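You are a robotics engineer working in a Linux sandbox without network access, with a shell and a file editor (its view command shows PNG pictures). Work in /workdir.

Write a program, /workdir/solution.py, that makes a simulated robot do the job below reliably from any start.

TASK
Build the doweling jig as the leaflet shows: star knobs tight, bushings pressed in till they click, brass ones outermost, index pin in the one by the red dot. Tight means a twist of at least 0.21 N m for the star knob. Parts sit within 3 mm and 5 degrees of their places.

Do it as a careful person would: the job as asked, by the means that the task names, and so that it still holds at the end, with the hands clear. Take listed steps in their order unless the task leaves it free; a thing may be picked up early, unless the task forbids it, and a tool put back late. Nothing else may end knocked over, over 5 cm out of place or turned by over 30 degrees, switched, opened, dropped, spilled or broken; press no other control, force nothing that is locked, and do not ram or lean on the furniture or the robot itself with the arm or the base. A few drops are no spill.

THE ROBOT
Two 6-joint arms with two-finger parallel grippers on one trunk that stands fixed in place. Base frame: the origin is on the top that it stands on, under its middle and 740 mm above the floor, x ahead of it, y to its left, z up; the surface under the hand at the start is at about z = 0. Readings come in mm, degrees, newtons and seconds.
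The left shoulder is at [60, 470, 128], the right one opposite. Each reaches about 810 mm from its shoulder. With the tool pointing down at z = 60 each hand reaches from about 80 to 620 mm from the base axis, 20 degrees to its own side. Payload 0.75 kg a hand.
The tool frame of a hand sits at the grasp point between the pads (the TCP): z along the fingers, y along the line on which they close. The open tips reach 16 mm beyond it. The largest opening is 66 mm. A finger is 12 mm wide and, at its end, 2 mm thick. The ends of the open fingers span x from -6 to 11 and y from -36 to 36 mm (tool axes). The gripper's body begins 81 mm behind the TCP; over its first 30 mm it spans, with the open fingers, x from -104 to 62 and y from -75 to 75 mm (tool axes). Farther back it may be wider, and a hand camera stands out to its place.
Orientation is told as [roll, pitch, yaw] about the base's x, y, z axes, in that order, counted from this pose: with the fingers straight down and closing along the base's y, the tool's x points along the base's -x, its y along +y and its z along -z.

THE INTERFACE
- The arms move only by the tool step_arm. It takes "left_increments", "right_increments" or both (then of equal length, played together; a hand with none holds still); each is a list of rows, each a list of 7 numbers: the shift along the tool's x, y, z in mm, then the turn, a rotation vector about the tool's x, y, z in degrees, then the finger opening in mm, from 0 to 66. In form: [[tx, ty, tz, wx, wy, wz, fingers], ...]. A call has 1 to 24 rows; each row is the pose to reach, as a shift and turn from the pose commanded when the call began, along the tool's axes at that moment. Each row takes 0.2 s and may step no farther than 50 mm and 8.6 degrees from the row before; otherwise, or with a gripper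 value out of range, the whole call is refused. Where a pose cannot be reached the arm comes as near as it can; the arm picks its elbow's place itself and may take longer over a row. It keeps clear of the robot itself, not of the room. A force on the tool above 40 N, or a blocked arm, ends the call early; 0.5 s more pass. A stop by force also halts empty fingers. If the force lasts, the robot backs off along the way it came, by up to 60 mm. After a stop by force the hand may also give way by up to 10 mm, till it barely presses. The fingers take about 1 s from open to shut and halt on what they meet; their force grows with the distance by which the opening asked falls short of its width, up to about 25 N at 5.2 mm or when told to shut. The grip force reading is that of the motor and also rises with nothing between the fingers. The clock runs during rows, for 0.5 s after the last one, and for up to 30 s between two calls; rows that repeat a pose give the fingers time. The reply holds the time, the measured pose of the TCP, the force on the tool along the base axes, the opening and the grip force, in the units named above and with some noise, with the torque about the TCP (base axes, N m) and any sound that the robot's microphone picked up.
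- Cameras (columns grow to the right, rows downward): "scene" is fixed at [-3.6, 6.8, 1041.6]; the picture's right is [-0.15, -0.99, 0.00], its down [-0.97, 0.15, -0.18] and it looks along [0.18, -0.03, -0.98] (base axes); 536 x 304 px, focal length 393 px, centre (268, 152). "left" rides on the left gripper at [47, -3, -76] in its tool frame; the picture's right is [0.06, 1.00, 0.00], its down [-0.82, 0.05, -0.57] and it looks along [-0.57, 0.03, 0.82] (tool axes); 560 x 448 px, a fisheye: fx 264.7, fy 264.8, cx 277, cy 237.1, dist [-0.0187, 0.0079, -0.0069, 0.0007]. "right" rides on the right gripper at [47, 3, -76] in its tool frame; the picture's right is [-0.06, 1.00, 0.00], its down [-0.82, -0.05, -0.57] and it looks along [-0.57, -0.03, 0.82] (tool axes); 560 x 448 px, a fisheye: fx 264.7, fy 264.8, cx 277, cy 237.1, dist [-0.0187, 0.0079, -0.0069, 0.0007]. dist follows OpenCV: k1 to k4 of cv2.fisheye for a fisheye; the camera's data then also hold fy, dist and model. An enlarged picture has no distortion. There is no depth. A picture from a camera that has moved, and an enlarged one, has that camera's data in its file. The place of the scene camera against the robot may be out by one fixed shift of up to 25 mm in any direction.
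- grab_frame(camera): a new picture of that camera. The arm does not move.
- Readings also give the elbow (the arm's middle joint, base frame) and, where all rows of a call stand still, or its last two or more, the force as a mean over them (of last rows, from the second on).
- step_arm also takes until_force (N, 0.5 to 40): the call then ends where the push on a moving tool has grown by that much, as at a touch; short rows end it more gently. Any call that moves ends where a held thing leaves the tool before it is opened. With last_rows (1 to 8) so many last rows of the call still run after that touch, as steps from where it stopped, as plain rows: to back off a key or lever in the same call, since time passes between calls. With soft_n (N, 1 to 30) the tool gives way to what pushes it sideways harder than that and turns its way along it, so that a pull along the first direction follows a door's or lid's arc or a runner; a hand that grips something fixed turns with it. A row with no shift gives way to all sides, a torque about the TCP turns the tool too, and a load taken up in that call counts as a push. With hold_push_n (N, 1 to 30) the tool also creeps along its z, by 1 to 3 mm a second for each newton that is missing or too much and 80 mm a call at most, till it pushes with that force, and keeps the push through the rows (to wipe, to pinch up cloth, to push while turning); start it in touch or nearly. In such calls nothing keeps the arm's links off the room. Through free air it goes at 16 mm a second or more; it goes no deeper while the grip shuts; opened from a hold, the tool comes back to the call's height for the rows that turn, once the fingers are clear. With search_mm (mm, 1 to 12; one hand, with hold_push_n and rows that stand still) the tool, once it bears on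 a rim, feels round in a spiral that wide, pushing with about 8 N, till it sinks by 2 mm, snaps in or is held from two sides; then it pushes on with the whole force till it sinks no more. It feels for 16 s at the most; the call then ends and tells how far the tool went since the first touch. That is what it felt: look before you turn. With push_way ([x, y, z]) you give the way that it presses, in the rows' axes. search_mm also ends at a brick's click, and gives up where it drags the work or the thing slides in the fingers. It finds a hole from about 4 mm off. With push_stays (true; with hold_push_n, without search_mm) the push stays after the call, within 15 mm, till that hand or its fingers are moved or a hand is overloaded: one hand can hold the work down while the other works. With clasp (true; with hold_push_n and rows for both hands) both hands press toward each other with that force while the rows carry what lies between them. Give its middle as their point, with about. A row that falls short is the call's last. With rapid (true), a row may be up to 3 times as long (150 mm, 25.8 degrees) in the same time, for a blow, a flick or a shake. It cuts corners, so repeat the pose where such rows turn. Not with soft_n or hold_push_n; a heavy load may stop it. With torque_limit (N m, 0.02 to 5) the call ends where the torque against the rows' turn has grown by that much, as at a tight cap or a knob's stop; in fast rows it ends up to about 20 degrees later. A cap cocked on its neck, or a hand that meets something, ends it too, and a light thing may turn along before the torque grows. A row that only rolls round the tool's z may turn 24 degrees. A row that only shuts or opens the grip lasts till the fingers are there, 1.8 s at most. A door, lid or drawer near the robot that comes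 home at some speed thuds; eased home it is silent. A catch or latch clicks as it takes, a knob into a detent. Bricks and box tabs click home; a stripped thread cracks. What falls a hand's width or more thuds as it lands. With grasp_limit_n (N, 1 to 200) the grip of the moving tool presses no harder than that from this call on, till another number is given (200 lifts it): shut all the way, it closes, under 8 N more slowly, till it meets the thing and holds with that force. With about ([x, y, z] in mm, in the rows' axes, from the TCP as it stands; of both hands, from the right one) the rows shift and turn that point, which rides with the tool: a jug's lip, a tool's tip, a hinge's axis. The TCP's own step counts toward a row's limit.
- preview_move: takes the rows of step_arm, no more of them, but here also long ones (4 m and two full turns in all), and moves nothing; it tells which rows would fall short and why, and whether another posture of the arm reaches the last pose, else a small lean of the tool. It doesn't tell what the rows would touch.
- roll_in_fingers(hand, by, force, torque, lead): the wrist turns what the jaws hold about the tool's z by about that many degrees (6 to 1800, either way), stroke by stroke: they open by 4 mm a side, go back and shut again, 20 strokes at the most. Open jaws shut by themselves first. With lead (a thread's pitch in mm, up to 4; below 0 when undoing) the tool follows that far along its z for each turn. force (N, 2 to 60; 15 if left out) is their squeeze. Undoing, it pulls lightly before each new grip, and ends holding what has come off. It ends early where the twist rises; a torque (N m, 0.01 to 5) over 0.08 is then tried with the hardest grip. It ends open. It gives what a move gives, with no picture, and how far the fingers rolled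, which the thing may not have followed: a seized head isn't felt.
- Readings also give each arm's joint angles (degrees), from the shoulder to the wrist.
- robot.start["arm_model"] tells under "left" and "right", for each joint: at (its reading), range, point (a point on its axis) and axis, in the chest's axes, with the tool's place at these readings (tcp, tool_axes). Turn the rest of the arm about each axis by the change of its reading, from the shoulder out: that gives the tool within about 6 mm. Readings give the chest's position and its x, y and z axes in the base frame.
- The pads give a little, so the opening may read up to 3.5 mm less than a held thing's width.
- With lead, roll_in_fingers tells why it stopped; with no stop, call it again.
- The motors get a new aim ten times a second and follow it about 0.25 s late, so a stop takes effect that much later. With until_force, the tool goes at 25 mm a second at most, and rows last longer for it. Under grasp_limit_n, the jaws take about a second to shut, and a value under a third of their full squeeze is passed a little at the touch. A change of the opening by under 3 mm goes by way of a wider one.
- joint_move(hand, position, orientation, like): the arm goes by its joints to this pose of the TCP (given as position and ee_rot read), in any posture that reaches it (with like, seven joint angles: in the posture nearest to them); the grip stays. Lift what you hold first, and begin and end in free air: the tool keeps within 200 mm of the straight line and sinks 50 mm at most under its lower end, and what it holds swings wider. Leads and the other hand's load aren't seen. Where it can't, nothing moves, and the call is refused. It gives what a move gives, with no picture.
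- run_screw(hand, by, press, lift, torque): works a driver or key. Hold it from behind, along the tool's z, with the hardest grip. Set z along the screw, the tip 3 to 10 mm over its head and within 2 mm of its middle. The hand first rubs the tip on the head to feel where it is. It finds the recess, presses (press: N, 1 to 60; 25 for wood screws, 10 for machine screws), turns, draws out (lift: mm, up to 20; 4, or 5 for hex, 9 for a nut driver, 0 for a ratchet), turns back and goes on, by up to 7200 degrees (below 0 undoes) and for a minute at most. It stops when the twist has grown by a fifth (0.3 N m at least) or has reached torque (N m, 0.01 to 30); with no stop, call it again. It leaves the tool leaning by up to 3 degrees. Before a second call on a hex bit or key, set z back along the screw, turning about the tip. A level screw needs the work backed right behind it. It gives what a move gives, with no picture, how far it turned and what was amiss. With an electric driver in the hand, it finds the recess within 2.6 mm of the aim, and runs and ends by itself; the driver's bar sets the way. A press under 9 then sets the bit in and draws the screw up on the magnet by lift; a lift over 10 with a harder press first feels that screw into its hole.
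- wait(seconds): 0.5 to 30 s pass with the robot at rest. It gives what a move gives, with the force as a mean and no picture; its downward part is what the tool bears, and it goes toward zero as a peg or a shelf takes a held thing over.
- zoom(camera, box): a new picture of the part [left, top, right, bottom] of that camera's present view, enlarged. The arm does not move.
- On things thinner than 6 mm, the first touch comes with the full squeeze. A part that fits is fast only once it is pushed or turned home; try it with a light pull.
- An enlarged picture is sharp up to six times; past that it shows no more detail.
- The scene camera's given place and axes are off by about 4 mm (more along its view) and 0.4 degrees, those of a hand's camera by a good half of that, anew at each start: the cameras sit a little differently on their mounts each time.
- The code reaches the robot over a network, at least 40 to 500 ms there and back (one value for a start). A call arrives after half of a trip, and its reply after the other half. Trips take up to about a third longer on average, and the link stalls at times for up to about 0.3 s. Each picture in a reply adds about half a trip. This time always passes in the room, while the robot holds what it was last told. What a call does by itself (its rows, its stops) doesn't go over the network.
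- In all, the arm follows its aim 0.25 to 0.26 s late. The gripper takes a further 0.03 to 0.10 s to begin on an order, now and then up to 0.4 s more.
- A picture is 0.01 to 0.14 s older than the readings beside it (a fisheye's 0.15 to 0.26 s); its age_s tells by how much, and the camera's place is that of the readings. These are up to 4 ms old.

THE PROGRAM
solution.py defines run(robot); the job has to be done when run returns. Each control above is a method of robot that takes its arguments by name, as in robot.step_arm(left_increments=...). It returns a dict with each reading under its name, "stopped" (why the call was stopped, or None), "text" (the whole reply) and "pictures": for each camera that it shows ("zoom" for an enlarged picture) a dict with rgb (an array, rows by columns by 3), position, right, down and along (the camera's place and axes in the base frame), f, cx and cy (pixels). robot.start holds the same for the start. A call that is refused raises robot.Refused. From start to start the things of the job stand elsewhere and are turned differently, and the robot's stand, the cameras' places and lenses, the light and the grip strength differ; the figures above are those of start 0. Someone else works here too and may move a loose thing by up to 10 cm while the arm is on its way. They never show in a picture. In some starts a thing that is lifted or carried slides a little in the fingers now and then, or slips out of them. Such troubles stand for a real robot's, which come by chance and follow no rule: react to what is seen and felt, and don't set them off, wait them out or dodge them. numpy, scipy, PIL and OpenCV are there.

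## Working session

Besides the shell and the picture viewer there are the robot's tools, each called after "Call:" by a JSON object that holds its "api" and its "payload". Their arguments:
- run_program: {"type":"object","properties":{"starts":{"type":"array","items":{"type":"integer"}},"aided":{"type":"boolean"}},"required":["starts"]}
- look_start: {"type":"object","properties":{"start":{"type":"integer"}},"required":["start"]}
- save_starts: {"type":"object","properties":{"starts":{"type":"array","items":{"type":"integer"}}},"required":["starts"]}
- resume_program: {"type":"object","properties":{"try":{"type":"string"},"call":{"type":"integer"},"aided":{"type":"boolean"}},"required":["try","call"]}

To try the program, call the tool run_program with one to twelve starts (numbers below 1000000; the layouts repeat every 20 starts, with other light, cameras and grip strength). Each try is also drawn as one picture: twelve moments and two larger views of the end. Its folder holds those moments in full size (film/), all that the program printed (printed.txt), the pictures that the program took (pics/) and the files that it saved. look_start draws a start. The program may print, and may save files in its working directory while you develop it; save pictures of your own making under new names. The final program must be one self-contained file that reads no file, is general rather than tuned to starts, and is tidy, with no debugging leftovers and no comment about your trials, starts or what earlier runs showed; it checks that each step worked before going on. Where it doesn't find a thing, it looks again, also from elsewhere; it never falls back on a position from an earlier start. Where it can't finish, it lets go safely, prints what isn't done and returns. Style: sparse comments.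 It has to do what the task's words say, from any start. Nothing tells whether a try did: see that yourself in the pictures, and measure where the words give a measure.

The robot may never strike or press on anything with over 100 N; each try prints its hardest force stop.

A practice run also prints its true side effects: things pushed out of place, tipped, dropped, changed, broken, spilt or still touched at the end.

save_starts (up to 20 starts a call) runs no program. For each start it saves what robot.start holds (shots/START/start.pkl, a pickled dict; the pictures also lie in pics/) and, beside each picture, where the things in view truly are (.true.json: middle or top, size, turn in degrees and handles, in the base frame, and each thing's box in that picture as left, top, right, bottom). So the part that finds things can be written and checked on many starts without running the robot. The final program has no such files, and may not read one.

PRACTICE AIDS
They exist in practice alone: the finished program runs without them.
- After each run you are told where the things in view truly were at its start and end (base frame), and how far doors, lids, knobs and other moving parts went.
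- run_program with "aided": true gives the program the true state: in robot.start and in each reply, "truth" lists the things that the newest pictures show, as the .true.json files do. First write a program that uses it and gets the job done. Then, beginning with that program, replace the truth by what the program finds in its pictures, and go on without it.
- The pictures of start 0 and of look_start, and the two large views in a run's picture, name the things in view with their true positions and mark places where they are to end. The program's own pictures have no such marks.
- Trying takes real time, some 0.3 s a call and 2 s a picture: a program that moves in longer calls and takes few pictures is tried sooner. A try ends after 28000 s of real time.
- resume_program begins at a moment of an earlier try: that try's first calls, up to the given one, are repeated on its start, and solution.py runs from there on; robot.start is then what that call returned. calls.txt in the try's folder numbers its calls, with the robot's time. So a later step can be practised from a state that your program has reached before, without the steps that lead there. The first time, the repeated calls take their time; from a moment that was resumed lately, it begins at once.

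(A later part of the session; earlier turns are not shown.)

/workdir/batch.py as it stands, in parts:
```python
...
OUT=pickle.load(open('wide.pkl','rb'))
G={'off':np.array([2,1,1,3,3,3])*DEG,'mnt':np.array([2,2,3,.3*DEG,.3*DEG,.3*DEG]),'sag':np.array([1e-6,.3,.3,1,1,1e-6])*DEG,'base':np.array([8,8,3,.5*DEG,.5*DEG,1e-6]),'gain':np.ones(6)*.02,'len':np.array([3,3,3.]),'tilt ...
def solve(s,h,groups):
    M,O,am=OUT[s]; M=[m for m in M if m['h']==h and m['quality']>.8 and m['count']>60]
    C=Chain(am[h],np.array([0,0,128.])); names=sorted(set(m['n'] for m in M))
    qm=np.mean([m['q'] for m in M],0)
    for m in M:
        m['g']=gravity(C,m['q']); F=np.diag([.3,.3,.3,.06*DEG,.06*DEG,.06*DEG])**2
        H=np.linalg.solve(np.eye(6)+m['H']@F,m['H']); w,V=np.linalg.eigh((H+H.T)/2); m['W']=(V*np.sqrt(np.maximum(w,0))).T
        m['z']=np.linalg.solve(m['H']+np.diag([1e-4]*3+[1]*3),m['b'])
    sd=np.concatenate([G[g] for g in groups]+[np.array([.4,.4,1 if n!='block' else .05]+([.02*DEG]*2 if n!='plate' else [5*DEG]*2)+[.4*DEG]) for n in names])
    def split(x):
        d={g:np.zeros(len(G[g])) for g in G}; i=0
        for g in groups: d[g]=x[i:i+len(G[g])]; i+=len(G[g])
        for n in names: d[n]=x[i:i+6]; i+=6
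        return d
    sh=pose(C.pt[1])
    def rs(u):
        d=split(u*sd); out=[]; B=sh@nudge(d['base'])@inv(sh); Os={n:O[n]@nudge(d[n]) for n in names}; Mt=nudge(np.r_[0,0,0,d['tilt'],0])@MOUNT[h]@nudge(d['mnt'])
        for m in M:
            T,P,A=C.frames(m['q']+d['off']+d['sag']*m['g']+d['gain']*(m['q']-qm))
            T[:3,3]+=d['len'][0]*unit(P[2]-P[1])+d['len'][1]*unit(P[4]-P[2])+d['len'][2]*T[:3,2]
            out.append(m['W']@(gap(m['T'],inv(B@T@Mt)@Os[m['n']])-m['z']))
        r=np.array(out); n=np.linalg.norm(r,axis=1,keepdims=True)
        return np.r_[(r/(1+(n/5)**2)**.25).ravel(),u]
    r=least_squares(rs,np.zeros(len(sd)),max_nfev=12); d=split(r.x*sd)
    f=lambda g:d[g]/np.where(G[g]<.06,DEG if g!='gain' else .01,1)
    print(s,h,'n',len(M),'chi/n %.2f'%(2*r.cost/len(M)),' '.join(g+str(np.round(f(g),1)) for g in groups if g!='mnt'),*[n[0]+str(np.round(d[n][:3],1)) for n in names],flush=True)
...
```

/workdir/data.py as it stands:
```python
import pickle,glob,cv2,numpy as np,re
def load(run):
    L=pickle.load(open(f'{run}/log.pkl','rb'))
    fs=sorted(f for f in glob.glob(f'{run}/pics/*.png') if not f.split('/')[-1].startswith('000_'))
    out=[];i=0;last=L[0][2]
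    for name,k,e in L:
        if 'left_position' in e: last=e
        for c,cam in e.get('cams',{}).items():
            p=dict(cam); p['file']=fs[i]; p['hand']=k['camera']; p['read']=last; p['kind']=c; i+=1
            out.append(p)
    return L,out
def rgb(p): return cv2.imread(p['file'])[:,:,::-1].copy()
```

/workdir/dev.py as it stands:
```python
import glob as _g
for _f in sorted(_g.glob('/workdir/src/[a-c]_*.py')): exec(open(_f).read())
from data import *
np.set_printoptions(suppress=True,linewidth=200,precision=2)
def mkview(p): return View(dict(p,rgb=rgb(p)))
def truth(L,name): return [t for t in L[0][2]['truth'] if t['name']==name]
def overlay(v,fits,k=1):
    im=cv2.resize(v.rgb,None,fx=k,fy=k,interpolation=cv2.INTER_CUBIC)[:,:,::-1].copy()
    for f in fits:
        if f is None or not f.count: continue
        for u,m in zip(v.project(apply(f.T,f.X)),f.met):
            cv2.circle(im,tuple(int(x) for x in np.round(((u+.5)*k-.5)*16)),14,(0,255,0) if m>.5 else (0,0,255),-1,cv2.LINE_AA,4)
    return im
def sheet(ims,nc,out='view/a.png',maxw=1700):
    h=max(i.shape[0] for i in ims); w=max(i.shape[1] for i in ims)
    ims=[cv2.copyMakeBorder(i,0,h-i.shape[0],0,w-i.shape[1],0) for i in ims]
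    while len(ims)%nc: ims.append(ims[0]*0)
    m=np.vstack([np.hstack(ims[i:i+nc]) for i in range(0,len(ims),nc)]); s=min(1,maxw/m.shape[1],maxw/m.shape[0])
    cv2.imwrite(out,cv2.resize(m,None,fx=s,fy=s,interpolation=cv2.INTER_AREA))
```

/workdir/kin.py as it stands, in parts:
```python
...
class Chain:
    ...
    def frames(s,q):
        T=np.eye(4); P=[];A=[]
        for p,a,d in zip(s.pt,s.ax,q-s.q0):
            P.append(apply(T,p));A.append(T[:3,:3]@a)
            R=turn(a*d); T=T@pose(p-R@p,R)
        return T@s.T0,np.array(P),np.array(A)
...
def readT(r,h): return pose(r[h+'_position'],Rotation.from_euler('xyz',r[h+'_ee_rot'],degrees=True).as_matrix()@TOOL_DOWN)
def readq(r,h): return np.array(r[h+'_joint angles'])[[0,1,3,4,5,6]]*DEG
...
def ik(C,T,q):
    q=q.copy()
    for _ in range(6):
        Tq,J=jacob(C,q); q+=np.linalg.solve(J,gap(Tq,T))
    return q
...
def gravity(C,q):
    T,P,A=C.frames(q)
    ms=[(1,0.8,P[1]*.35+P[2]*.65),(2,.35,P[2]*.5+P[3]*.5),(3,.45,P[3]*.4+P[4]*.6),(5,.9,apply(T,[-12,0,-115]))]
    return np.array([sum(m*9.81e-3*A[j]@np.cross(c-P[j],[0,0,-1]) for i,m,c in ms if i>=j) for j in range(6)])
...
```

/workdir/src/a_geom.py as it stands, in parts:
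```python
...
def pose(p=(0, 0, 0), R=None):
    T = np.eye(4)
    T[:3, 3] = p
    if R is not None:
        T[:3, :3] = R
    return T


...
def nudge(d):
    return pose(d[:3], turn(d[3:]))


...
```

View /workdir/view/a.png

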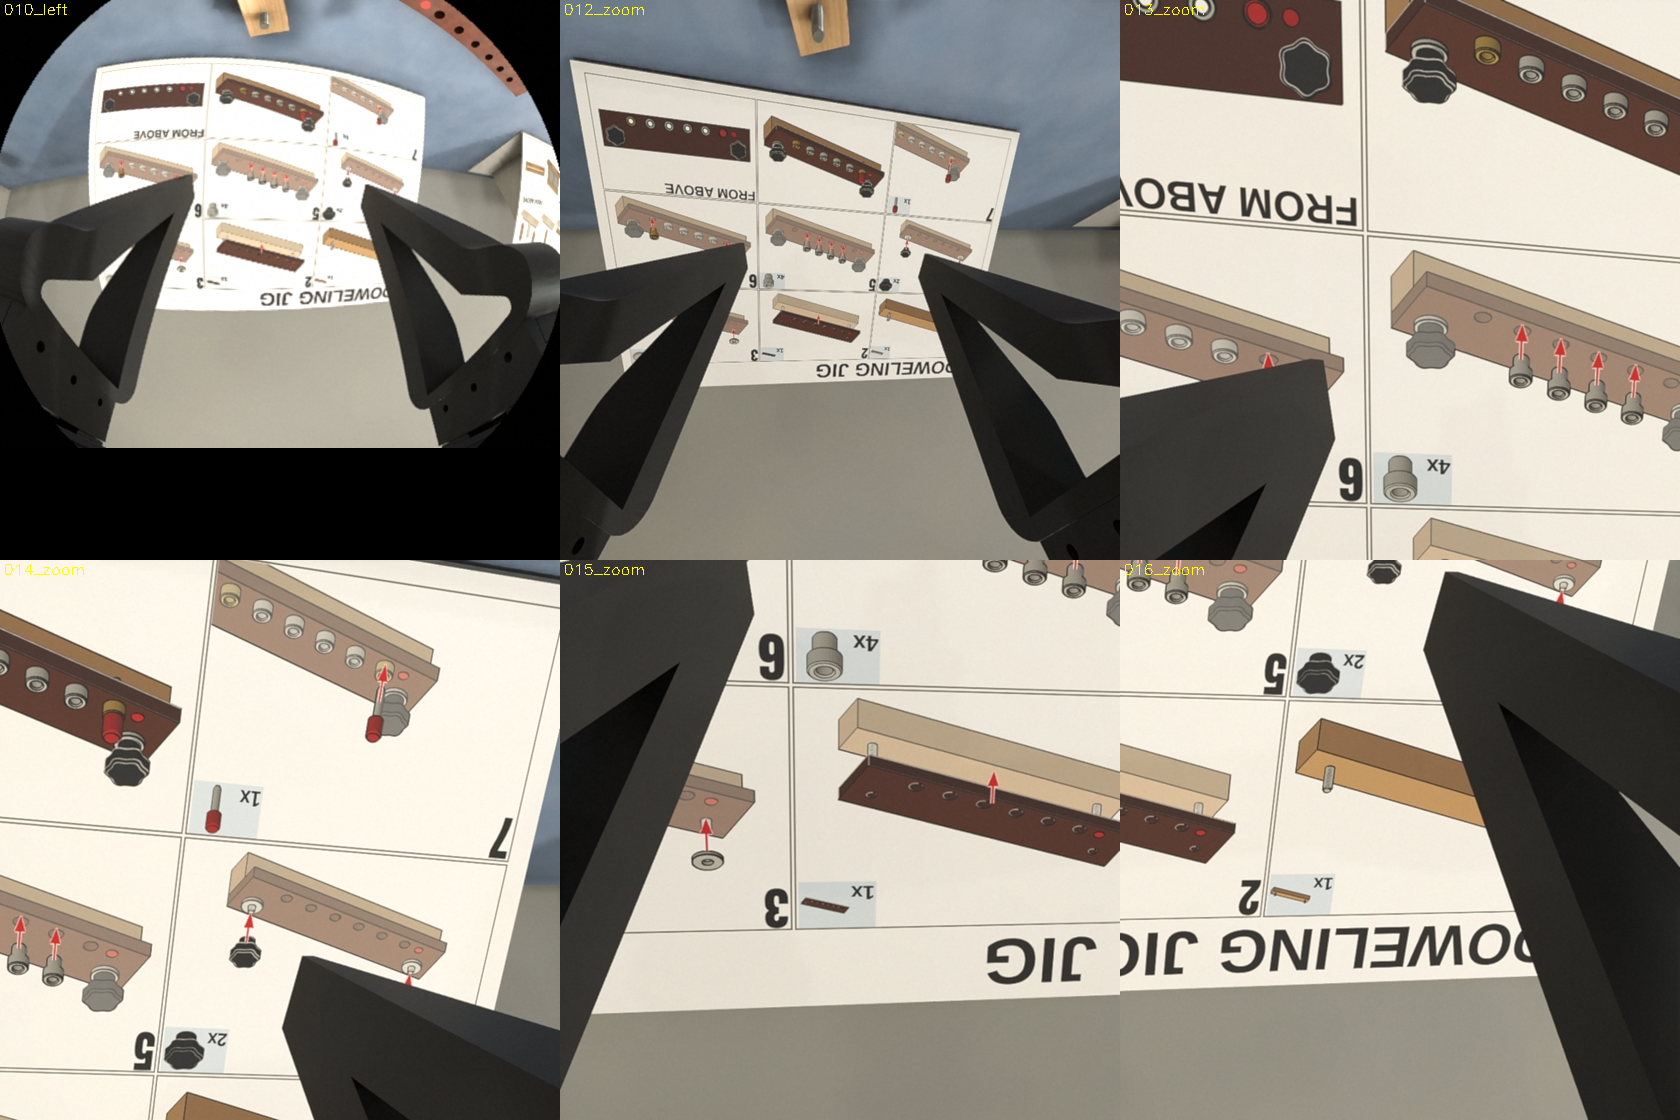

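```bash
cd /workdir; cat > lag.py <<'E'
from dev import *
from kin import Chain,ik,readq,readT,gravity
for row,(s,h) in enumerate([(s,h) for s in (12,32,2,11,34) for h in ('right','left')]):
    L=pickle.load(open(f'runs/006_start{s}/log.pkl','rb')); C=Chain(L[0][2]['arm_model'][h],np.array([0,0,128.]))
    qp=None; D=[]
    for i,(n,k,e) in enumerate(L):
        if n=='joint_move' and k['hand']==h:
            if L[min(i+1,len(L)-1)][0]=='wait': e=L[i+1][2]
            q=ik(C,readT(e,h),readq(e,h))
            qc=ik(C,pose(k['position'],Rotation.from_euler('xyz',k['orientation'],degrees=True).as_matrix()@TOOL_DOWN),q)
            if qp is not None and not e['stopped'] and abs(qc-q).max()<3*DEG: D.append((qc-q,q-qp,gravity(C,q)))
            qp=q
    D=np.array(D); out=[]
    for j in range(6):
        m=abs(D[:,1,j])>2*DEG
        A=np.c_[np.sign(D[m,1,j]),D[m,2,j] if j in(1,2) else np.ones(m.sum())]; y=D[m,0,j]/DEG
        c=np.linalg.lstsq(A,y,rcond=None)[0]; out.append('%5.2f %5.2f (%.2f)'%(*c,np.std(y-A@c)))
    print(s,h[0],len(D),' | '.join(out))
    if row==0: print(np.c_[D[:,0]/DEG,D[:,1]/DEG,D[:,2,1:3]][:24])
E
python lag.py; cat runs/003_start0/solution.py | head -60
```

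```text
12 r 32  0.07 -0.01 (0.10) |  0.75 -0.13 (0.15) |  0.48 -0.11 (0.17) |  0.18  0.03 (0.13) |  0.20  0.00 (0.17) |  0.18  0.01 (0.19)
[[  -0.08   -0.25   -1.01    0.13   -0.06    0.03   50.15   43.11  -27.2     0.42  -11.13  114.78    7.55    3.91]
 [   0.11   -1.92    0.08   -0.19   -0.25   -0.32   11.96   -3.88    1.68   -0.34   -1.79 -117.01    7.41    4.15]
 [  -0.02   -0.85   -0.16   -0.15    0.22    0.23  -17.2   -34.01   27.28   -0.03    5.43   15.52    3.67    4.22]
 [  -0.05   -0.45   -0.69   -0.02    0.05    0.11   16.66   39.38  -40.96   -4.98   11.07  -60.74    7.87    4.08]
 [  -0.27   -0.92    0.06    0.27   -0.28   -0.02    1.1   -43.66   55.56    4.59  -21.1   139.87    2.94    3.99]
 [  -0.14   -0.15   -1.22    0.04    0.52   -0.19   -3.41   49.66  -70.43    0.15   20.52 -144.68    8.51    4.17]
 [  -0.16   -1.52    0.08    0.32   -0.16    0.18   -0.06  -25.28   41.63    6.85   -8.03  135.29    5.73    3.96]
 [   0.06   -0.79   -0.65   -0.04   -0.28   -0.01    9.      0.33   -0.45   -6.74   -7.33  -93.15    5.97    4.16]
 [  -0.19   -1.28    0.16   -0.03    0.03   -0.03  -13.37  -14.06   12.35    0.03    1.06   63.22    4.33    4.14]
 [  -0.16   -0.22   -1.09    0.19    0.13   -0.4    -8.62   31.24  -40.58    1.68    4.49 -113.35    7.86    4.25]
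 [   0.11   -0.94   -0.11   -0.01   -0.12    0.27   14.64  -33.38   51.74   -1.69  -13.44  126.27    3.92    3.98]
 [   0.09   -0.27   -1.17   -0.09    0.4     0.32   10.5    59.26  -83.12    0.04   23.67   97.73    9.69    3.99]
 [  -0.01   -1.62    0.22    0.05   -0.39   -0.13  -15.49  -46.1    62.47    0.37  -12.11  -37.94    5.41    3.95]
 [   0.12   -0.29   -0.92   -0.26    0.11    0.37    9.91   31.42  -34.51   -0.19   -1.09   17.72    8.65    4.01]
 [   0.15   -1.98    0.2    -0.     -0.05    0.11  -17.3   -10.09    4.06   -0.25    6.78  -13.06    7.77    4.04]
 [   0.05   -0.31   -0.89    0.28    0.04   -0.33    1.68   11.1   -11.3     6.46    4.85 -190.22    8.83    4.12]
 [  -0.32   -1.31    0.17    0.07   -0.26   -0.62  -24.99  -42.65   59.24   -6.61  -21.65  -37.47    4.23    3.94]
 [   0.19   -1.3    -0.05   -0.33   -0.06    0.34    7.39  -55.26   89.85  -15.19  -39.48  221.      5.19    3.87]
 [  -0.11   -0.25   -1.11    0.08    0.5    -0.28   -3.2    41.69  -72.28   15.01   28.54 -177.4     9.41    4.08]
 [  -0.09   -1.18    0.12   -0.05   -0.3     0.12  -45.1   -57.14   91.61    0.11  -33.99  -30.57    3.43    3.9 ]
 [  -0.11   -0.48   -0.65   -0.21   -0.04    0.02   50.5    50.95  -79.68  -14.67   32.36   36.08    8.98    4.11]
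 [  -0.11   -1.61   -0.      0.04   -0.17    0.29  -20.59  -25.14   44.32   14.66  -22.44  175.43    6.44    3.96]
 [   0.02   -0.12   -0.91    0.07    0.18   -0.45   22.64    3.     -2.32   -0.04   -1.53 -124.66    6.94    4.15]
 [  -0.2    -1.62    0.      0.29    0.24    0.27   -1.88   -4.56    2.96    6.2     8.86  121.88    6.2     3.9 ]]
12 l 33  0.10 -0.04 (0.10) |  0.59 -0.12 (0.13) |  0.43 -0.12 (0.15) |  0.10 -0.02 (0.09) |  0.15  0.04 (0.17) |  0.23 -0.00 (0.15)
32 r 32  0.08 -0.01 (0.11) |  0.69 -0.12 (0.16) |  0.45 -0.12 (0.17) |  0.13 -0.01 (0.10) |  0.17  0.04 (0.16) |  0.19 -0.02 (0.15)
32 l 33  0.09 -0.03 (0.07) |  0.56 -0.13 (0.12) |  0.39 -0.10 (0.10) |  0.08 -0.00 (0.11) |  0.17  0.02 (0.07) |  0.23  0.00 (0.15)
2 r 33  0.13 -0.03 (0.12) |  0.68 -0.11 (0.19) |  0.47 -0.12 (0.31) |  0.14  0.02 (0.12) |  0.25  0.03 (0.24) |  0.18 -0.02 (0.16)
2 l 32  0.09 -0.04 (0.10) |  0.59 -0.12 (0.13) |  0.40 -0.11 (0.15) |  0.16  0.02 (0.13) |  0.14 -0.01 (0.16) |  0.19 -0.03 (0.20)
11 r 33  0.09 -0.01 (0.08) |  0.79 -0.13 (0.20) |  0.47 -0.11 (0.35) |  0.14 -0.04 (0.12) |  0.22  0.00 (0.23) |  0.24  0.05 (0.13)
11 l 33  0.08 -0.04 (0.10) |  0.48 -0.11 (0.10) |  0.45 -0.12 (0.11) |  0.13  0.03 (0.12) |  0.18  0.02 (0.12) |  0.19 -0.04 (0.19)
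34 r 33  0.08 -0.04 (0.09) |  0.65 -0.12 (0.14) |  0.45 -0.11 (0.21) |  0.08 -0.01 (0.10) |  0.18 -0.01 (0.18) |  0.21  0.03 (0.17)
34 l 33  0.13 -0.05 (0.13) |  0.53 -0.10 (0.13) |  0.43 -0.12 (0.15) |  0.06  0.12 (0.12) |  0.18  0.03 (0.15) |  0.15 -0.02 (0.17)
import numpy as np, pickle, os, time
from scipy.spatial.transform import Rotation as Rot
R0=np.diag([-1.,1,-1])
def rot(rpy): return Rot.from_euler('xyz',rpy,degrees=True).as_matrix()@R0
LOG=[]
def run(robot):
    def call(name,**k):
        t=time.time()
        r=getattr(robot,name)(**k)
        LOG.append((name,k,{a:b for a,b in r.items() if a not in('pictures','truth')}))
        print(name,'t',r.get('t'),r.get('right_position'),r.get('right_ee_rot'),r.get('right_contact_force'),r.get('right_joint angles'),r.get('stopped'),list(r.get('pictures',{})),'%.2f'%(time.time()-t))
        return r
    r=call('joint_move',hand='right',position=[214,-280,150],orientation=[0,0,0])
    print(r['text'])
    r=call('wait',seconds=1)
    print(r['text'])
    r=call('wait',seconds=3)
    for ax in range(3):
        for sg in (1,-1):
            print('axis',ax,sg)
            for i in range(8):
                row=[0]*6+[66]; row[ax]=1.5*sg
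                r=call('step_arm',right_increments=[row])
    print(r['text'])
    r=call('grab_frame',camera='right')
    print(r['text'])
    r=call('zoom',camera='right',box=[140,0,420,224])
    r=call('joint_move',hand='right',position=[230,-255,90],orientation=[0,0,0])
    r=call('grab_frame',camera='right')
    r=call('zoom',camera='right',box=[180,50,380,250])
    r=call('joint_move',hand='right',position=[330,-181,90],orientation=[0,-20,0])
    r=call('grab_frame',camera='right')
    r=call('zoom',camera='right',box=[180,50,380,250])
    r=call('joint_move',hand='right',position=[150,-82,60],orientation=[0,30,0])
    r=call('grab_frame',camera='right')
    r=call('zoom',camera='right',box=[180,50,380,250])
    r=call('joint_move',hand='right',position=[250,-300,200],orientation=[0,0,0])
    r=call('joint_move',hand='left',position=[190,230,70],orientation=[0,0,0])
    r=call('grab_frame',camera='left')
    r=call('zoom',camera='left',box=[140,0,420,280])
    r=call('joint_move',hand='left',position=[339,330,120],orientation=[0,0,0])
    r=call('grab_frame',camera='left')
    r=call('zoom',camera='left',box=[80,0,480,280])
    r=call('joint_move',hand='left',position=[370,86,90],orientation=[0,0,0])
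    r=call('grab_frame',camera='left')
    r=call('zoom',camera='left',box=[180,50,380,250])
    pickle.dump(LOG,open('log.pkl','wb'))
```

```bash
cd /workdir; cat wide.py; python - <<'E'
import re
s=open('batch.py').read()
s=s.replace("'tilt':np.array([1,1])*DEG}","'tilt':np.array([1,1])*DEG,'back':np.ones(6)*.3*DEG,'sin':np.ones(6)*DEG,'cos':np.ones(6)*DEG,'lat':np.array([2,2,2,2.]),'tw':np.ones(8)*.5*DEG}")
open('batch.py','w').write(s)
E
```

```text
from dev import *
import kin,time,sys
from kin import Chain,ik,MOUNT,readq,gravity
from scipy.optimize import least_squares
OUT={}
for s in (12,2,11,32,34):
    L,P=load(f'runs/006_start{s}'); st=L[0][2]
    b=truth(L,'bushing block')[0]; t=truth(L,'drilled jig plate')[0]; f=truth(L,'beech jig fence')[0]
    O={'block':(BLOCK,flat(*b['centre'][:2],36,b['yaw']),[1,1,.2,.1,.1,.5]),'plate':(PLATE,flat(*t['centre'][:2],t['centre'][2]+6,t['yaw']),[1,1,1,2,3,.5]),'fence':(FENCE,flat(*f['centre'][:2],FENCE_H,f['yaw']),[1,1,.5,.1,.1,.5])}
    M=[];ims=[];t0=time.time()
    for p in P:
        v=mkview(p); h=p['hand']; C=Chain(st['arm_model'][h],np.array([0,0,128.]))
        q=ik(C,v.stated@inv(MOUNT[h]),readq(p['read'],h)); fits=[]
        for n,(sh,T,sd) in O.items():
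            Tco=inv(v.stated)@T
            if np.linalg.norm(Tco[:3,3])>420 or unit(Tco[:3,3])[2]<.65: continue
            J=np.array([gap(Tco,inv(C.fk(q+1e-4*e)@MOUNT[h])@T)/1e-4 for e in np.eye(6)]).T
            cov=J@np.diag((np.array([1,.7,.7,2.5,2.5,2.5])*DEG)**2)@J.T+np.diag((np.array(sd)*[1,1,1,DEG,DEG,DEG])**2)+np.diag([9,9,9,1e-4,1e-4,1e-4])
            hid=lambda X:behind_fingers(MOUNT[h][:3,3],apply(MOUNT[h],X),66)
            F=best_fit(v,sh,Tco,cov,hid); fits.append(F)
            if F and F.count: M.append(dict(h=h,q=q,n=n,T=F.T,H=F.H,b=F.b,quality=F.quality,count=F.count,file=p['file']))
        ims.append(overlay(v,fits))
    print(s,len(M),np.round([m['quality'] for m in M],2),time.time()-t0)
    OUT[s]=(M,{n:o[1] for n,o in O.items()},st['arm_model'])
    if s==12: sheet(ims[::4],4)
pickle.dump(OUT,open('wide.pkl','wb'))
```

```bash
cd /workdir; python - <<'E'
s=open('batch.py').read()
s=s.replace("    for m in M:\n        m['g']=","""    L,P=load(f'runs/006_start{s}'); qp=np.zeros(6); SG={}
    for p in P:
        if p['hand']==h: q=readq(p['read'],h); SG[p['file']]=np.sign(q-qp); qp=q
    for m in M:
        m['sg']=SG[m['file']]
        m['g']=""")
s=s.replace("+d['gain']*(m['q']-qm))","+d['gain']*(m['q']-qm)+d['back']*m['sg']+d['sin']*np.sin(m['q'])+d['cos']*np.cos(m['q']))")
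s=s.replace("    f=lambda g:","    if 0: print(np.round(np.linalg.norm(r.fun[:6*len(M)].reshape(-1,6),axis=1),1))\n    f=lambda g:")
open('batch.py','w').write(s)
E
time python batch.py off,mnt,base off,mnt,base,back off,mnt,base,back,sag off,mnt,base,back,sag,sin,cos
```

```text
12 right n 32 chi/n 18.22 off[ 0.9 -0.  -0.  -2.7  4.   2.7] base[14.2  2.4 -1.1  0.1  0.1 -0. ] b[ 0.3 -0.1  0. ] f[-0.3 -0.  -0. ]
12 left n 34 chi/n 6.33 off[-0.2 -0.2  0.   0.7 -0.8  1.3] base[-1.4  0.9  0.8 -0.1  0.5  0. ] f[ 0.1 -0.1  0.2] p[-0.1  0.1 -0.3]
32 right n 34 chi/n 16.33 off[ 0.7 -0.2 -0.1 -2.6  4.2  3. ] base[12.7  2.8 -2.5 -0.1  0.1 -0. ] b[0.3 0.  0. ] f[-0.3 -0.1 -0.1]
32 left n 31 chi/n 5.74 off[-0.3 -0.1  0.   0.8 -0.9  1.3] base[-2.4  1.2  2.5 -0.2  0.6  0. ] f[ 0.  -0.   0.3] p[-0.   0.1 -0.6]
2 right n 40 chi/n 13.19 off[ 1.2 -0.1  0.2 -3.9 -2.7  1.9] base[-7.5  4.1  1.3 -0.3  0.1  0. ] b[ 0.2  0.1 -0. ] f[-0.6 -0.1  0.7] p[0.5 0.  0.2]
2 left n 50 chi/n 5.94 off[ 0.  -0.1  0.4 -0.2 -2.3  3. ] base[-5.  -1.3  1.6  0.3  0.  -0. ] f[-0.4  0.2  0.1] p[ 0.4 -0.1 -0.3]

12 right n 32 chi/n 18.18 off[ 0.9 -0.1 -0.1 -2.7  4.1  2.8] base[14.3  2.3 -1.5  0.1  0.1  0. ] back[-0.  0.  0.  0. -0. -0.] b[ 0.3 -0.1  0. ] f[-0.3 -0.  -0.1]
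12 left n 34 chi/n 6.30 off[-0.2 -0.3  0.   0.7 -0.9  1.3] base[-1.4  0.9  1.  -0.1  0.5  0. ] back[-0.  0. -0. -0.  0. -0.] f[ 0.1 -0.1  0.2] p[-0.1  0.1 -0.3]
32 right n 34 chi/n 16.28 off[ 0.7 -0.2 -0.1 -2.6  4.2  3. ] base[12.7  2.8 -2.8 -0.1  0.1  0. ] back[-0.  0.  0.  0. -0.  0.] b[0.3 0.  0. ] f[-0.3 -0.1 -0.1]
32 left n 31 chi/n 5.65 off[-0.3 -0.2  0.   0.8 -0.8  1.3] base[-2.4  1.1  2.5 -0.2  0.6 -0. ] back[ 0.  0. -0. -0. -0. -0.] f[ 0.  -0.   0.3] p[-0.   0.  -0.6]
2 right n 40 chi/n 13.13 off[ 1.1 -0.2  0.2 -3.9 -2.8  1.9] base[-7.6  4.3  1.4 -0.3  0.1  0. ] back[-0. -0. -0.  0.  0.  0.] b[ 0.1  0.1 -0. ] f[-0.6 -0.   0.6] p[0.5 0.  0. ]
2 left n 50 chi/n 5.83 off[ 0.  -0.1  0.5 -0.2 -2.3  3. ] base[-5.2 -1.3  1.4  0.3  0.   0. ] back[ 0. -0. -0.  0. -0.  0.] f[-0.4  0.2  0.1] p[ 0.4 -0.1 -0.3]

12 right n 32 chi/n 18.01 off[ 0.9  0.2  0.4 -2.7  4.   2.8] base[14.4  2.1 -1.9  0.1  0.   0. ] back[-0.  0.  0.  0. -0. -0.] sag[-0.  -0.  -0.1 -0.  -0.3  0. ] b[ 0.3 -0.1  0. ] f[-0.3  0.  -0.1]
12 left n 34 chi/n 6.23 off[-0.2 -0.3  0.4  0.7 -0.8  1.3] base[-1.2  0.9 -0.2 -0.1  0.5  0. ] back[-0.  0. -0. -0.  0. -0.] sag[-0.   0.  -0.1 -0.1 -0.2 -0. ] f[ 0.  -0.   0.3] p[-0.   0.  -0.3]
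32 right n 34 chi/n 16.02 off[ 0.7  0.   0.6 -2.6  4.2  3. ] base[12.9  2.6 -2.9 -0.   0.1  0. ] back[-0.  0.  0.  0.  0.  0.] sag[-0.  -0.  -0.2  0.1 -0.1  0. ] b[0.3 0.  0. ] f[-0.3 -0.1  0. ]
32 left n 31 chi/n 5.58 off[-0.3 -0.3  0.1  0.8 -0.8  1.3] base[-2.1  0.9  1.9 -0.3  0.6  0. ] back[ 0.  0. -0.  0. -0. -0.] sag[ 0.   0.  -0.   0.2 -0.1  0. ] f[-0.  -0.   0.3] p[ 0.   0.  -0.5]
2 right n 40 chi/n 13.03 off[ 1.1 -0.2  0.9 -3.9 -2.7  1.9] base[-7.5  4.3  1.8 -0.3  0.1  0. ] back[-0.  0. -0.  0.  0.  0.] sag[ 0.  -0.  -0.2  0.3  0.4 -0. ] b[ 0.1  0.1 -0. ] f[-0.6 -0.1  0.7] p[0.5 0.  0.2]
2 left n 50 chi/n 5.74 off[ 0.  -0.   0.3 -0.2 -2.4  3. ] base[-4.9 -1.3  1.2  0.2 -0.  -0. ] back[ 0. -0. -0.  0. -0.  0.] sag[-0.  -0.   0.  -0.  -0.4  0. ] f[-0.4  0.2  0.2] p[ 0.4 -0.1 -0.3]

12 right n 32 chi/n 17.20 off[ 1.   0.5 -0.1 -2.5  5.1  2.8] base[14.3  1.4 -0.5  0.1  0.1 -0. ] back[-0.   0.1  0.  -0.  -0.  -0. ] sag[-0.  -0.   0.1  0.8 -0.1  0. ] sin[-0.2 -0.2 -0.1  0.8 -1.3 -0.1] cos[ 0.1 -0.2 -0.1 -0.2 -0.5  0. ] b[ 0.2 -0.1  0. ] f[-0.2  0.   0. ]
12 left n 34 chi/n 6.07 off[-0.   0.1  0.1  0.3 -0.8  1.3] base[-1.6  1.3 -0.6 -0.1  0.5 -0. ] back[-0.  0. -0. -0.  0. -0.] sag[-0.   0.  -0.1 -0.3 -0.4  0. ] sin[-0.2 -0.1  0.2 -0.1  0.2 -0. ] cos[-0.1 -0.4 -0.1  0.4  0.1  0. ] f[ 0.1 -0.   0.2] p[-0.1  0.1 -0.2]
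32 right n 34 chi/n 15.29 off[ 0.5  0.7  0.4 -2.5  4.5  3. ] base[12.5  2.  -1.  -0.1  0.1 -0. ] back[ 0.  0.  0.  0. -0.  0.] sag[ 0.  -0.1 -0.1  0.6  0.1  0. ] sin[ 0.   0.1 -0.   0.5 -0.7 -0.1] cos[ 0.3 -0.3 -0.  -0.2 -0.7  0. ] b[ 0.2 -0.  -0. ] f[-0.2 -0.   0.4]
32 left n 31 chi/n 5.43 off[-0.1 -0.  -0.1  0.6 -0.7  1.3] base[-2.4  1.2  1.3 -0.2  0.6 -0. ] back[-0.  0. -0. -0. -0. -0.] sag[-0.   0.  -0.1  0.1 -0.1 -0. ] sin[-0.2 -0.   0.3  0.1  0.1 -0. ] cos[-0.1 -0.3 -0.1  0.2  0.1  0. ] f[ 0.  -0.   0.3] p[-0.   0.  -0.4]
2 right n 40 chi/n 12.82 off[ 1.5  0.3  0.6 -3.7 -2.3  1.9] base[-7.4  4.1  1.3 -0.3  0.1 -0. ] back[-0.  0. -0.  0.  0.  0.] sag[ 0.  -0.  -0.2  0.3  0.3  0. ] sin[-0.3  0.1  0.2  0.  -0.4 -0. ] cos[-0.1 -0.3  0.1 -0.2  0.1 -0. ] b[ 0.   0.2 -0. ] f[-0.5 -0.1  0.7] p[0.5 0.1 0.3]
2 left n 50 chi/n 5.41 off[ 0.1  0.6  0.1 -0.4 -2.4  3. ] base[-5.3 -0.6  0.3  0.2  0.  -0. ] back[ 0. -0. -0.  0. -0.  0.] sag[ 0.  -0.  -0.   0.1 -0.4 -0. ] sin[-0.1  0.1  0.2  0.2  0.2 -0. ] cos[ 0.1 -0.3 -0.   0.2  0.1 -0. ] f[-0.4  0.2  0.2] p[ 0.4 -0.1 -0.3]

real	0m57.574s
user	1m11.374s
sys	0m0.091s
```

```bash
cd /workdir; cat > lag2.py <<'E'
from dev import *
from kin import Chain,ik,readq,readT,gravity
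L=pickle.load(open('runs/003_start0/log.pkl','rb')); st=pickle.load(open('shots/0/start.pkl','rb')); h='right'
C=Chain(st['arm_model'][h],np.array([0,0,128.]))
cmd=pose([214,-280,150],TOOL_DOWN); q0=None
for n,k,e in L[:51]:
    if n=='step_arm':
        r=np.array(k['right_increments'][-1],float); cmd=cmd@nudge(np.r_[r[:3],r[3:6]*DEG])
    q=ik(C,readT(e,h),readq(e,h)); qc=ik(C,cmd,q)
    if q0 is None: q0=q
    print('%5.1f'%e['t'],np.round(cmd[:3,3],1),np.array(e[h+'_position']),(q-q0)/DEG,(qc-q)/DEG)
E
python lag2.py
```

```text
  1.5 [ 214. -280.  150.] [ 214.6 -280.6  146.5] [0. 0. 0. 0. 0. 0.] [ 0.18 -0.97  0.12  0.03 -0.3   0.08]
  3.3 [ 214. -280.  150.] [ 214.4 -280.8  146.1] [ 0.01 -0.03  0.11  0.   -0.08  0.01] [ 0.17 -0.93  0.02  0.03 -0.22  0.07]
  7.1 [ 214. -280.  150.] [ 213.9 -281.   145.9] [ 0.07 -0.11  0.22 -0.   -0.1  -0.03] [ 0.11 -0.85 -0.09  0.03 -0.19  0.11]
  8.2 [ 212.5 -280.   150. ] [ 213.2 -281.   146.1] [ 0.26 -0.25  0.3  -0.08 -0.11  0.28] [ 0.2  -0.9  -0.02  0.1  -0.16  0.07]
  9.2 [ 211. -280.  150.] [ 211.6 -279.9  146.2] [ 0.65 -0.34  0.35 -0.   -0.15  0.66] [ 0.07 -0.99  0.08  0.03 -0.09 -0.03]
 10.2 [ 209.5 -280.   150. ] [ 209.9 -280.1  146.4] [ 1.   -0.64  0.56 -0.08 -0.13  1.02] [ 0.01 -0.89  0.03  0.1  -0.08 -0.12]
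 11.2 [ 208. -280.  150.] [ 208.3 -280.4  145.9] [ 1.24 -0.75  0.76 -0.06 -0.07  1.25] [ 0.05 -0.95 -0.02  0.08 -0.11 -0.07]
 12.2 [ 206.5 -280.   150. ] [ 206.9 -280.7  146. ] [ 1.47 -1.07  1.01 -0.07 -0.14  1.49] [ 0.1  -0.82 -0.12  0.1  -0.01 -0.02]
 13.2 [ 205. -280.  150.] [ 206.  -280.6  146.7] [ 1.67 -1.3   1.07 -0.09 -0.11  1.69] [ 0.19 -0.77 -0.02  0.11 -0.01  0.06]
 14.2 [ 203.5 -280.   150. ] [ 205.6 -281.   146.2] [ 1.62 -1.34  1.2  -0.   -0.14  1.62] [ 0.52 -0.91 -0.    0.03  0.05  0.42]
 15.2 [ 202. -280.  150.] [ 204.3 -280.9  146.4] [ 1.94 -1.54  1.32 -0.08 -0.13  1.97] [ 0.49 -0.89  0.02  0.11  0.07  0.36]
 16.2 [ 203.5 -280.   150. ] [ 203.9 -280.8  146.3] [ 2.03 -1.56  1.36 -0.08 -0.14  2.06] [ 0.11 -0.69 -0.17  0.11  0.06 -0.02]
 17.2 [ 205. -280.  150.] [ 204.1 -281.   146.3] [ 1.97 -1.57  1.37 -0.08 -0.14  1.89] [-0.11 -0.5  -0.32  0.11  0.02 -0.14]
 18.2 [ 206.5 -280.   150. ] [ 204.2 -281.1  146.3] [ 1.93 -1.57  1.37 -0.08 -0.14  1.86] [-0.37 -0.31 -0.48  0.11 -0.01 -0.39]
 19.2 [ 208. -280.  150.] [ 205.5 -282.   146.4] [ 1.56 -1.57  1.35 -0.09 -0.12  1.49] [-0.27 -0.14 -0.6   0.12 -0.06 -0.3 ]
 20.2 [ 209.5 -280.   150. ] [ 206.2 -282.4  146.1] [ 1.35 -1.43  1.29 -0.07 -0.07  1.28] [-0.35 -0.09 -0.7   0.1  -0.14 -0.37]
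 21.2 [ 211. -280.  150.] [ 207.3 -282.3  145.7] [ 1.15 -1.16  1.15 -0.06 -0.05  1.07] [-0.42 -0.18 -0.71  0.09 -0.19 -0.44]
 22.3 [ 212.5 -280.   150. ] [ 208.7 -281.9  146.3] [ 0.96 -1.06  0.94 -0.08 -0.09  0.88] [-0.51 -0.1  -0.66  0.11 -0.18 -0.53]
 23.3 [ 214. -280.  150.] [ 210.6 -282.8  145.7] [ 0.47 -0.83  0.87 -0.07 -0.1   0.39] [-0.29 -0.14 -0.75  0.1  -0.19 -0.31]
 24.3 [ 214.  -278.5  150. ] [ 211.1 -282.3  145.3] [ 0.44 -0.57  0.73 -0.06 -0.08  0.35] [-0.04 -0.17 -0.8   0.08 -0.25 -0.05]
 25.3 [ 214. -277.  150.] [ 211.5 -280.9  145.8] [ 0.58 -0.43  0.51 -0.07 -0.14  0.6 ] [ 0.04 -0.07 -0.78  0.09 -0.22 -0.08]
 26.3 [ 214.  -275.5  150. ] [ 211.9 -279.4  145.3] [ 0.71 -0.03  0.26 -0.05 -0.16  0.72] [ 0.12 -0.25 -0.73  0.08 -0.24  0.01]
 27.4 [ 214. -274.  150.] [ 211.4 -278.1  145. ] [ 0.99  0.13  0.19 -0.04 -0.24  1.  ] [ 0.06 -0.18 -0.85  0.07 -0.19 -0.05]
 28.4 [ 214.  -272.5  150. ] [ 211.7 -276.8  144.8] [ 1.12  0.38  0.01 -0.04 -0.31  1.13] [ 0.14 -0.19 -0.88  0.07 -0.15  0.03]
 29.5 [ 214. -271.  150.] [ 211.4 -274.8  145.4] [ 1.47  0.52 -0.23 -0.05 -0.35  1.48] [ 0.   -0.1  -0.83  0.08 -0.14 -0.11]
 30.5 [ 214.  -269.5  150. ] [ 211.  -273.4  144.8] [ 1.72  0.82 -0.38 -0.03 -0.37  1.72] [-0.04 -0.17 -0.89  0.05 -0.15 -0.15]
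 31.5 [ 214. -268.  150.] [ 211.6 -272.1  145.5] [ 1.8   0.96 -0.64 -0.04 -0.38  1.82] [ 0.08 -0.07 -0.84  0.07 -0.17 -0.04]
 32.5 [ 214.  -269.5  150. ] [ 211.8 -271.9  145.5] [ 1.8   1.01 -0.69 -0.04 -0.39  1.81] [-0.12 -0.36 -0.59  0.07 -0.13 -0.23]
 33.5 [ 214. -271.  150.] [ 211.9 -271.8  145.6] [ 1.79  1.03 -0.72 -0.04 -0.37  1.8 ] [-0.32 -0.61 -0.34  0.07 -0.12 -0.44]
 34.6 [ 214.  -272.5  150. ] [ 211.9 -271.8  145.5] [ 1.79  1.04 -0.71 -0.05 -0.39  1.71] [-0.53 -0.85 -0.16  0.07 -0.07 -0.55]
 35.6 [ 214. -274.  150.] [ 212.8 -272.9  145.4] [ 1.48  0.98 -0.64 -0.05 -0.41  1.4 ] [-0.43 -1.03 -0.03  0.08 -0.03 -0.45]
 36.6 [ 214.  -275.5  150. ] [ 212.6 -273.9  145.2] [ 1.38  0.82 -0.45 -0.05 -0.43  1.29] [-0.54 -1.09 -0.01  0.08  0.03 -0.56]
 37.6 [ 214. -277.  150.] [ 213.7 -275.2  146.3] [ 1.02  0.49 -0.39 -0.1  -0.44  0.95] [-0.41 -1.    0.12  0.12  0.08 -0.44]
 38.6 [ 214.  -278.5  150. ] [ 213.7 -277.4  146.5] [ 0.66  0.09 -0.08 -0.04 -0.43  0.58] [-0.26 -0.82  0.01  0.06  0.1  -0.28]
 39.7 [ 214. -280.  150.] [ 213.8 -278.4  146.5] [ 0.5  -0.05  0.04 -0.04 -0.41  0.41] [-0.32 -0.91  0.08  0.07  0.11 -0.34]
 40.7 [ 214.  -280.   148.5] [ 212.4 -280.3  144.7] [ 0.5  -0.16  0.5  -0.07 -0.4   0.42] [-0.33 -0.72 -0.15  0.1  -0.21 -0.35]
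 41.7 [ 214. -280.  147.] [ 212.8 -280.3  144.6] [ 0.38 -0.16  0.52 -0.01 -0.5   0.28] [-0.2  -0.63  0.06  0.04 -0.42 -0.21]
 42.7 [ 214.  -280.   145.5] [ 212.9 -280.   143.7] [ 0.48 -0.19  0.72 -0.11 -0.87  0.41] [-0.3  -0.52  0.08  0.13 -0.36 -0.34]
 43.7 [ 214. -280.  144.] [ 212.8 -280.1  142.2] [ 0.43 -0.18  1.01 -0.04 -1.25  0.35] [-0.26 -0.44  0.01  0.07 -0.29 -0.27]
 44.7 [ 214.  -280.   142.5] [ 213.1 -280.1  141.1] [ 0.39 -0.17  1.22 -0.06 -1.61  0.31] [-0.21 -0.36  0.02  0.08 -0.24 -0.24]
 45.8 [ 214. -280.  141.] [ 212.8 -280.5  139.7] [ 0.39 -0.18  1.51 -0.06 -1.89  0.31] [-0.21 -0.25 -0.04  0.08 -0.28 -0.23]
 46.8 [ 214.  -280.   139.5] [ 213.2 -280.1  139. ] [ 0.34 -0.18  1.65 -0.01 -2.25  0.24] [-0.16 -0.16  0.04  0.03 -0.23 -0.17]
 47.8 [ 214. -280.  138.] [ 213.2 -280.5  138.3] [ 0.33 -0.14  1.76 -0.07 -2.32  0.25] [-0.15 -0.11  0.15  0.1  -0.48 -0.18]
 48.8 [ 214.  -280.   139.5] [ 213.2 -280.5  138.1] [ 0.33 -0.13  1.78 -0.07 -2.36  0.25] [-0.15 -0.21 -0.1   0.1  -0.12 -0.18]
 49.8 [ 214. -280.  141.] [ 213.  -280.8  138. ] [ 0.26 -0.15  1.82  0.01 -2.31  0.16] [-0.08 -0.29 -0.36  0.02  0.15 -0.08]
 50.8 [ 214.  -280.   142.5] [ 212.6 -281.1  137.9] [ 0.32 -0.09  1.79 -0.04 -2.13  0.24] [-0.15 -0.44 -0.55  0.07  0.27 -0.17]
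 51.9 [ 214. -280.  144.] [ 211.8 -282.4  138. ] [ 0.31 -0.14  1.82 -0.08 -1.74  0.23] [-0.13 -0.48 -0.8   0.1   0.2  -0.15]
 52.9 [ 214.  -280.   145.5] [ 211.6 -282.3  138.8] [ 0.34 -0.11  1.63 -0.06 -1.45  0.26] [-0.17 -0.6  -0.83  0.09  0.22 -0.19]
 53.9 [ 214. -280.  147.] [ 211.5 -282.6  139.1] [ 0.31 -0.09  1.56 -0.05 -1.25  0.22] [-0.13 -0.71 -0.98  0.07  0.33 -0.14]
 54.9 [ 214.  -280.   148.5] [ 211.8 -282.3  141.1] [ 0.3  -0.13  1.2  -0.05 -0.85  0.21] [-0.12 -0.75 -0.85  0.07  0.24 -0.13]
 55.9 [ 214. -280.  150.] [ 211.7 -282.3  142.2] [ 0.37 -0.16  1.   -0.11 -0.55  0.29] [-0.19 -0.81 -0.88  0.13  0.25 -0.22]
```

```bash
cd /workdir; cat > lag3.py <<'E'
from dev import *
from kin import Chain,ik,readq,readT,gravity
def tau(C,q,e,h):
    T,P,A=C.frames(q); F=np.array(e[h+'_contact_force']); M=np.array(e[h+'_moment'])
    return np.cross(A,(T[:3,3]-P)/1000)@F+A@M
def rep(D,tag):
    D=np.array(D); out=[]
    for j in range(6):
        A=np.c_[D[:,1,j],D[:,2,j] if j in(1,2) else np.ones(len(D))]; y=D[:,0,j]/DEG
        c=np.linalg.lstsq(A,y,rcond=None)[0]; out.append('%6.3f %6.3f (%.2f)'%(*c,np.std(y-A@c)))
    print(tag,len(D),' | '.join(out))
L=pickle.load(open('runs/003_start0/log.pkl','rb')); st=pickle.load(open('shots/0/start.pkl','rb')); h='right'
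C=Chain(st['arm_model'][h],np.array([0,0,128.]))
cmd=pose([214,-280,150],TOOL_DOWN); D=[]
for n,k,e in L[:51]:
    if n=='step_arm':
        r=np.array(k['right_increments'][-1],float); cmd=cmd@nudge(np.r_[r[:3],r[3:6]*DEG])
    q=ik(C,readT(e,h),readq(e,h)); qc=ik(C,cmd,q)
    D.append((qc-q,tau(C,q,e,h),gravity(C,q)))
rep(D,'003')
for row,(s,h) in enumerate([(s,h) for s in (12,32,2,11,34) for h in ('right','left')]):
    L=pickle.load(open(f'runs/006_start{s}/log.pkl','rb')); C=Chain(L[0][2]['arm_model'][h],np.array([0,0,128.]))
    D=[]
    for i,(n,k,e) in enumerate(L):
        if n=='joint_move' and k['hand']==h:
            if L[min(i+1,len(L)-1)][0]=='wait': e=L[i+1][2]
            q=ik(C,readT(e,h),readq(e,h))
            qc=ik(C,pose(k['position'],Rotation.from_euler('xyz',k['orientation'],degrees=True).as_matrix()@TOOL_DOWN),q)
            if not e['stopped'] and abs(qc-q).max()<3*DEG: D.append((qc-q,tau(C,q,e,h),gravity(C,q)))
    rep(D,f'{s}{h[0]}')
E
python lag3.py
```

```text
003 51 -0.932 -0.103 (0.18) |  0.152 -0.178 (0.32) | -0.145 -0.095 (0.13) |  0.042  0.079 (0.03) | -0.032 -0.092 (0.18) | -4.319 -0.131 (0.18)
12r 33 -0.013 -0.032 (0.13) |  0.445 -0.165 (0.61) | -0.126 -0.093 (0.16) | -0.094 -0.000 (0.18) |  0.054 -0.031 (0.21) | -3.991  0.027 (0.22)
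12l 34 -0.190 -0.053 (0.13) |  0.315 -0.125 (0.55) | -0.134 -0.108 (0.14) | -0.266  0.001 (0.11) |  0.057  0.006 (0.18) | -4.875  0.004 (0.24)
32r 33 -0.129 -0.014 (0.12) |  0.628 -0.177 (0.48) | -0.116 -0.101 (0.19) | -0.356 -0.025 (0.13) |  0.027  0.026 (0.21) | -4.002  0.017 (0.20)
32l 34  0.070 -0.067 (0.11) |  0.335 -0.135 (0.52) | -0.115 -0.098 (0.15) | -0.279 -0.003 (0.12) |  0.022 -0.018 (0.16) | -3.582 -0.004 (0.23)
2r 34 -0.197 -0.030 (0.16) |  0.516 -0.153 (0.58) | -0.134 -0.115 (0.31) | -0.236  0.012 (0.15) |  0.050  0.017 (0.30) | -3.373 -0.023 (0.22)
2l 33 -0.067 -0.045 (0.13) |  0.463 -0.139 (0.49) | -0.118 -0.105 (0.15) | -0.396  0.008 (0.14) |  0.026 -0.006 (0.19) | -3.263 -0.041 (0.26)
11r 34 -0.102 -0.009 (0.13) |  0.397 -0.141 (0.70) | -0.111 -0.107 (0.42) | -0.248 -0.032 (0.13) |  0.055 -0.013 (0.28) | -3.135  0.039 (0.24)
11l 34 -0.208 -0.041 (0.11) |  0.121 -0.089 (0.43) | -0.135 -0.101 (0.16) | -0.230  0.022 (0.14) |  0.040  0.005 (0.20) | -5.031 -0.020 (0.23)
34r 34 -0.012 -0.050 (0.13) |  0.695 -0.201 (0.29) | -0.112 -0.097 (0.22) | -0.097  0.004 (0.11) |  0.027 -0.030 (0.23) | -3.920 -0.012 (0.26)
34l 34 -0.203 -0.035 (0.18) |  0.312 -0.104 (0.45) | -0.135 -0.115 (0.17) | -0.140  0.113 (0.12) |  0.064  0.015 (0.20) | -2.981 -0.019 (0.21)
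```

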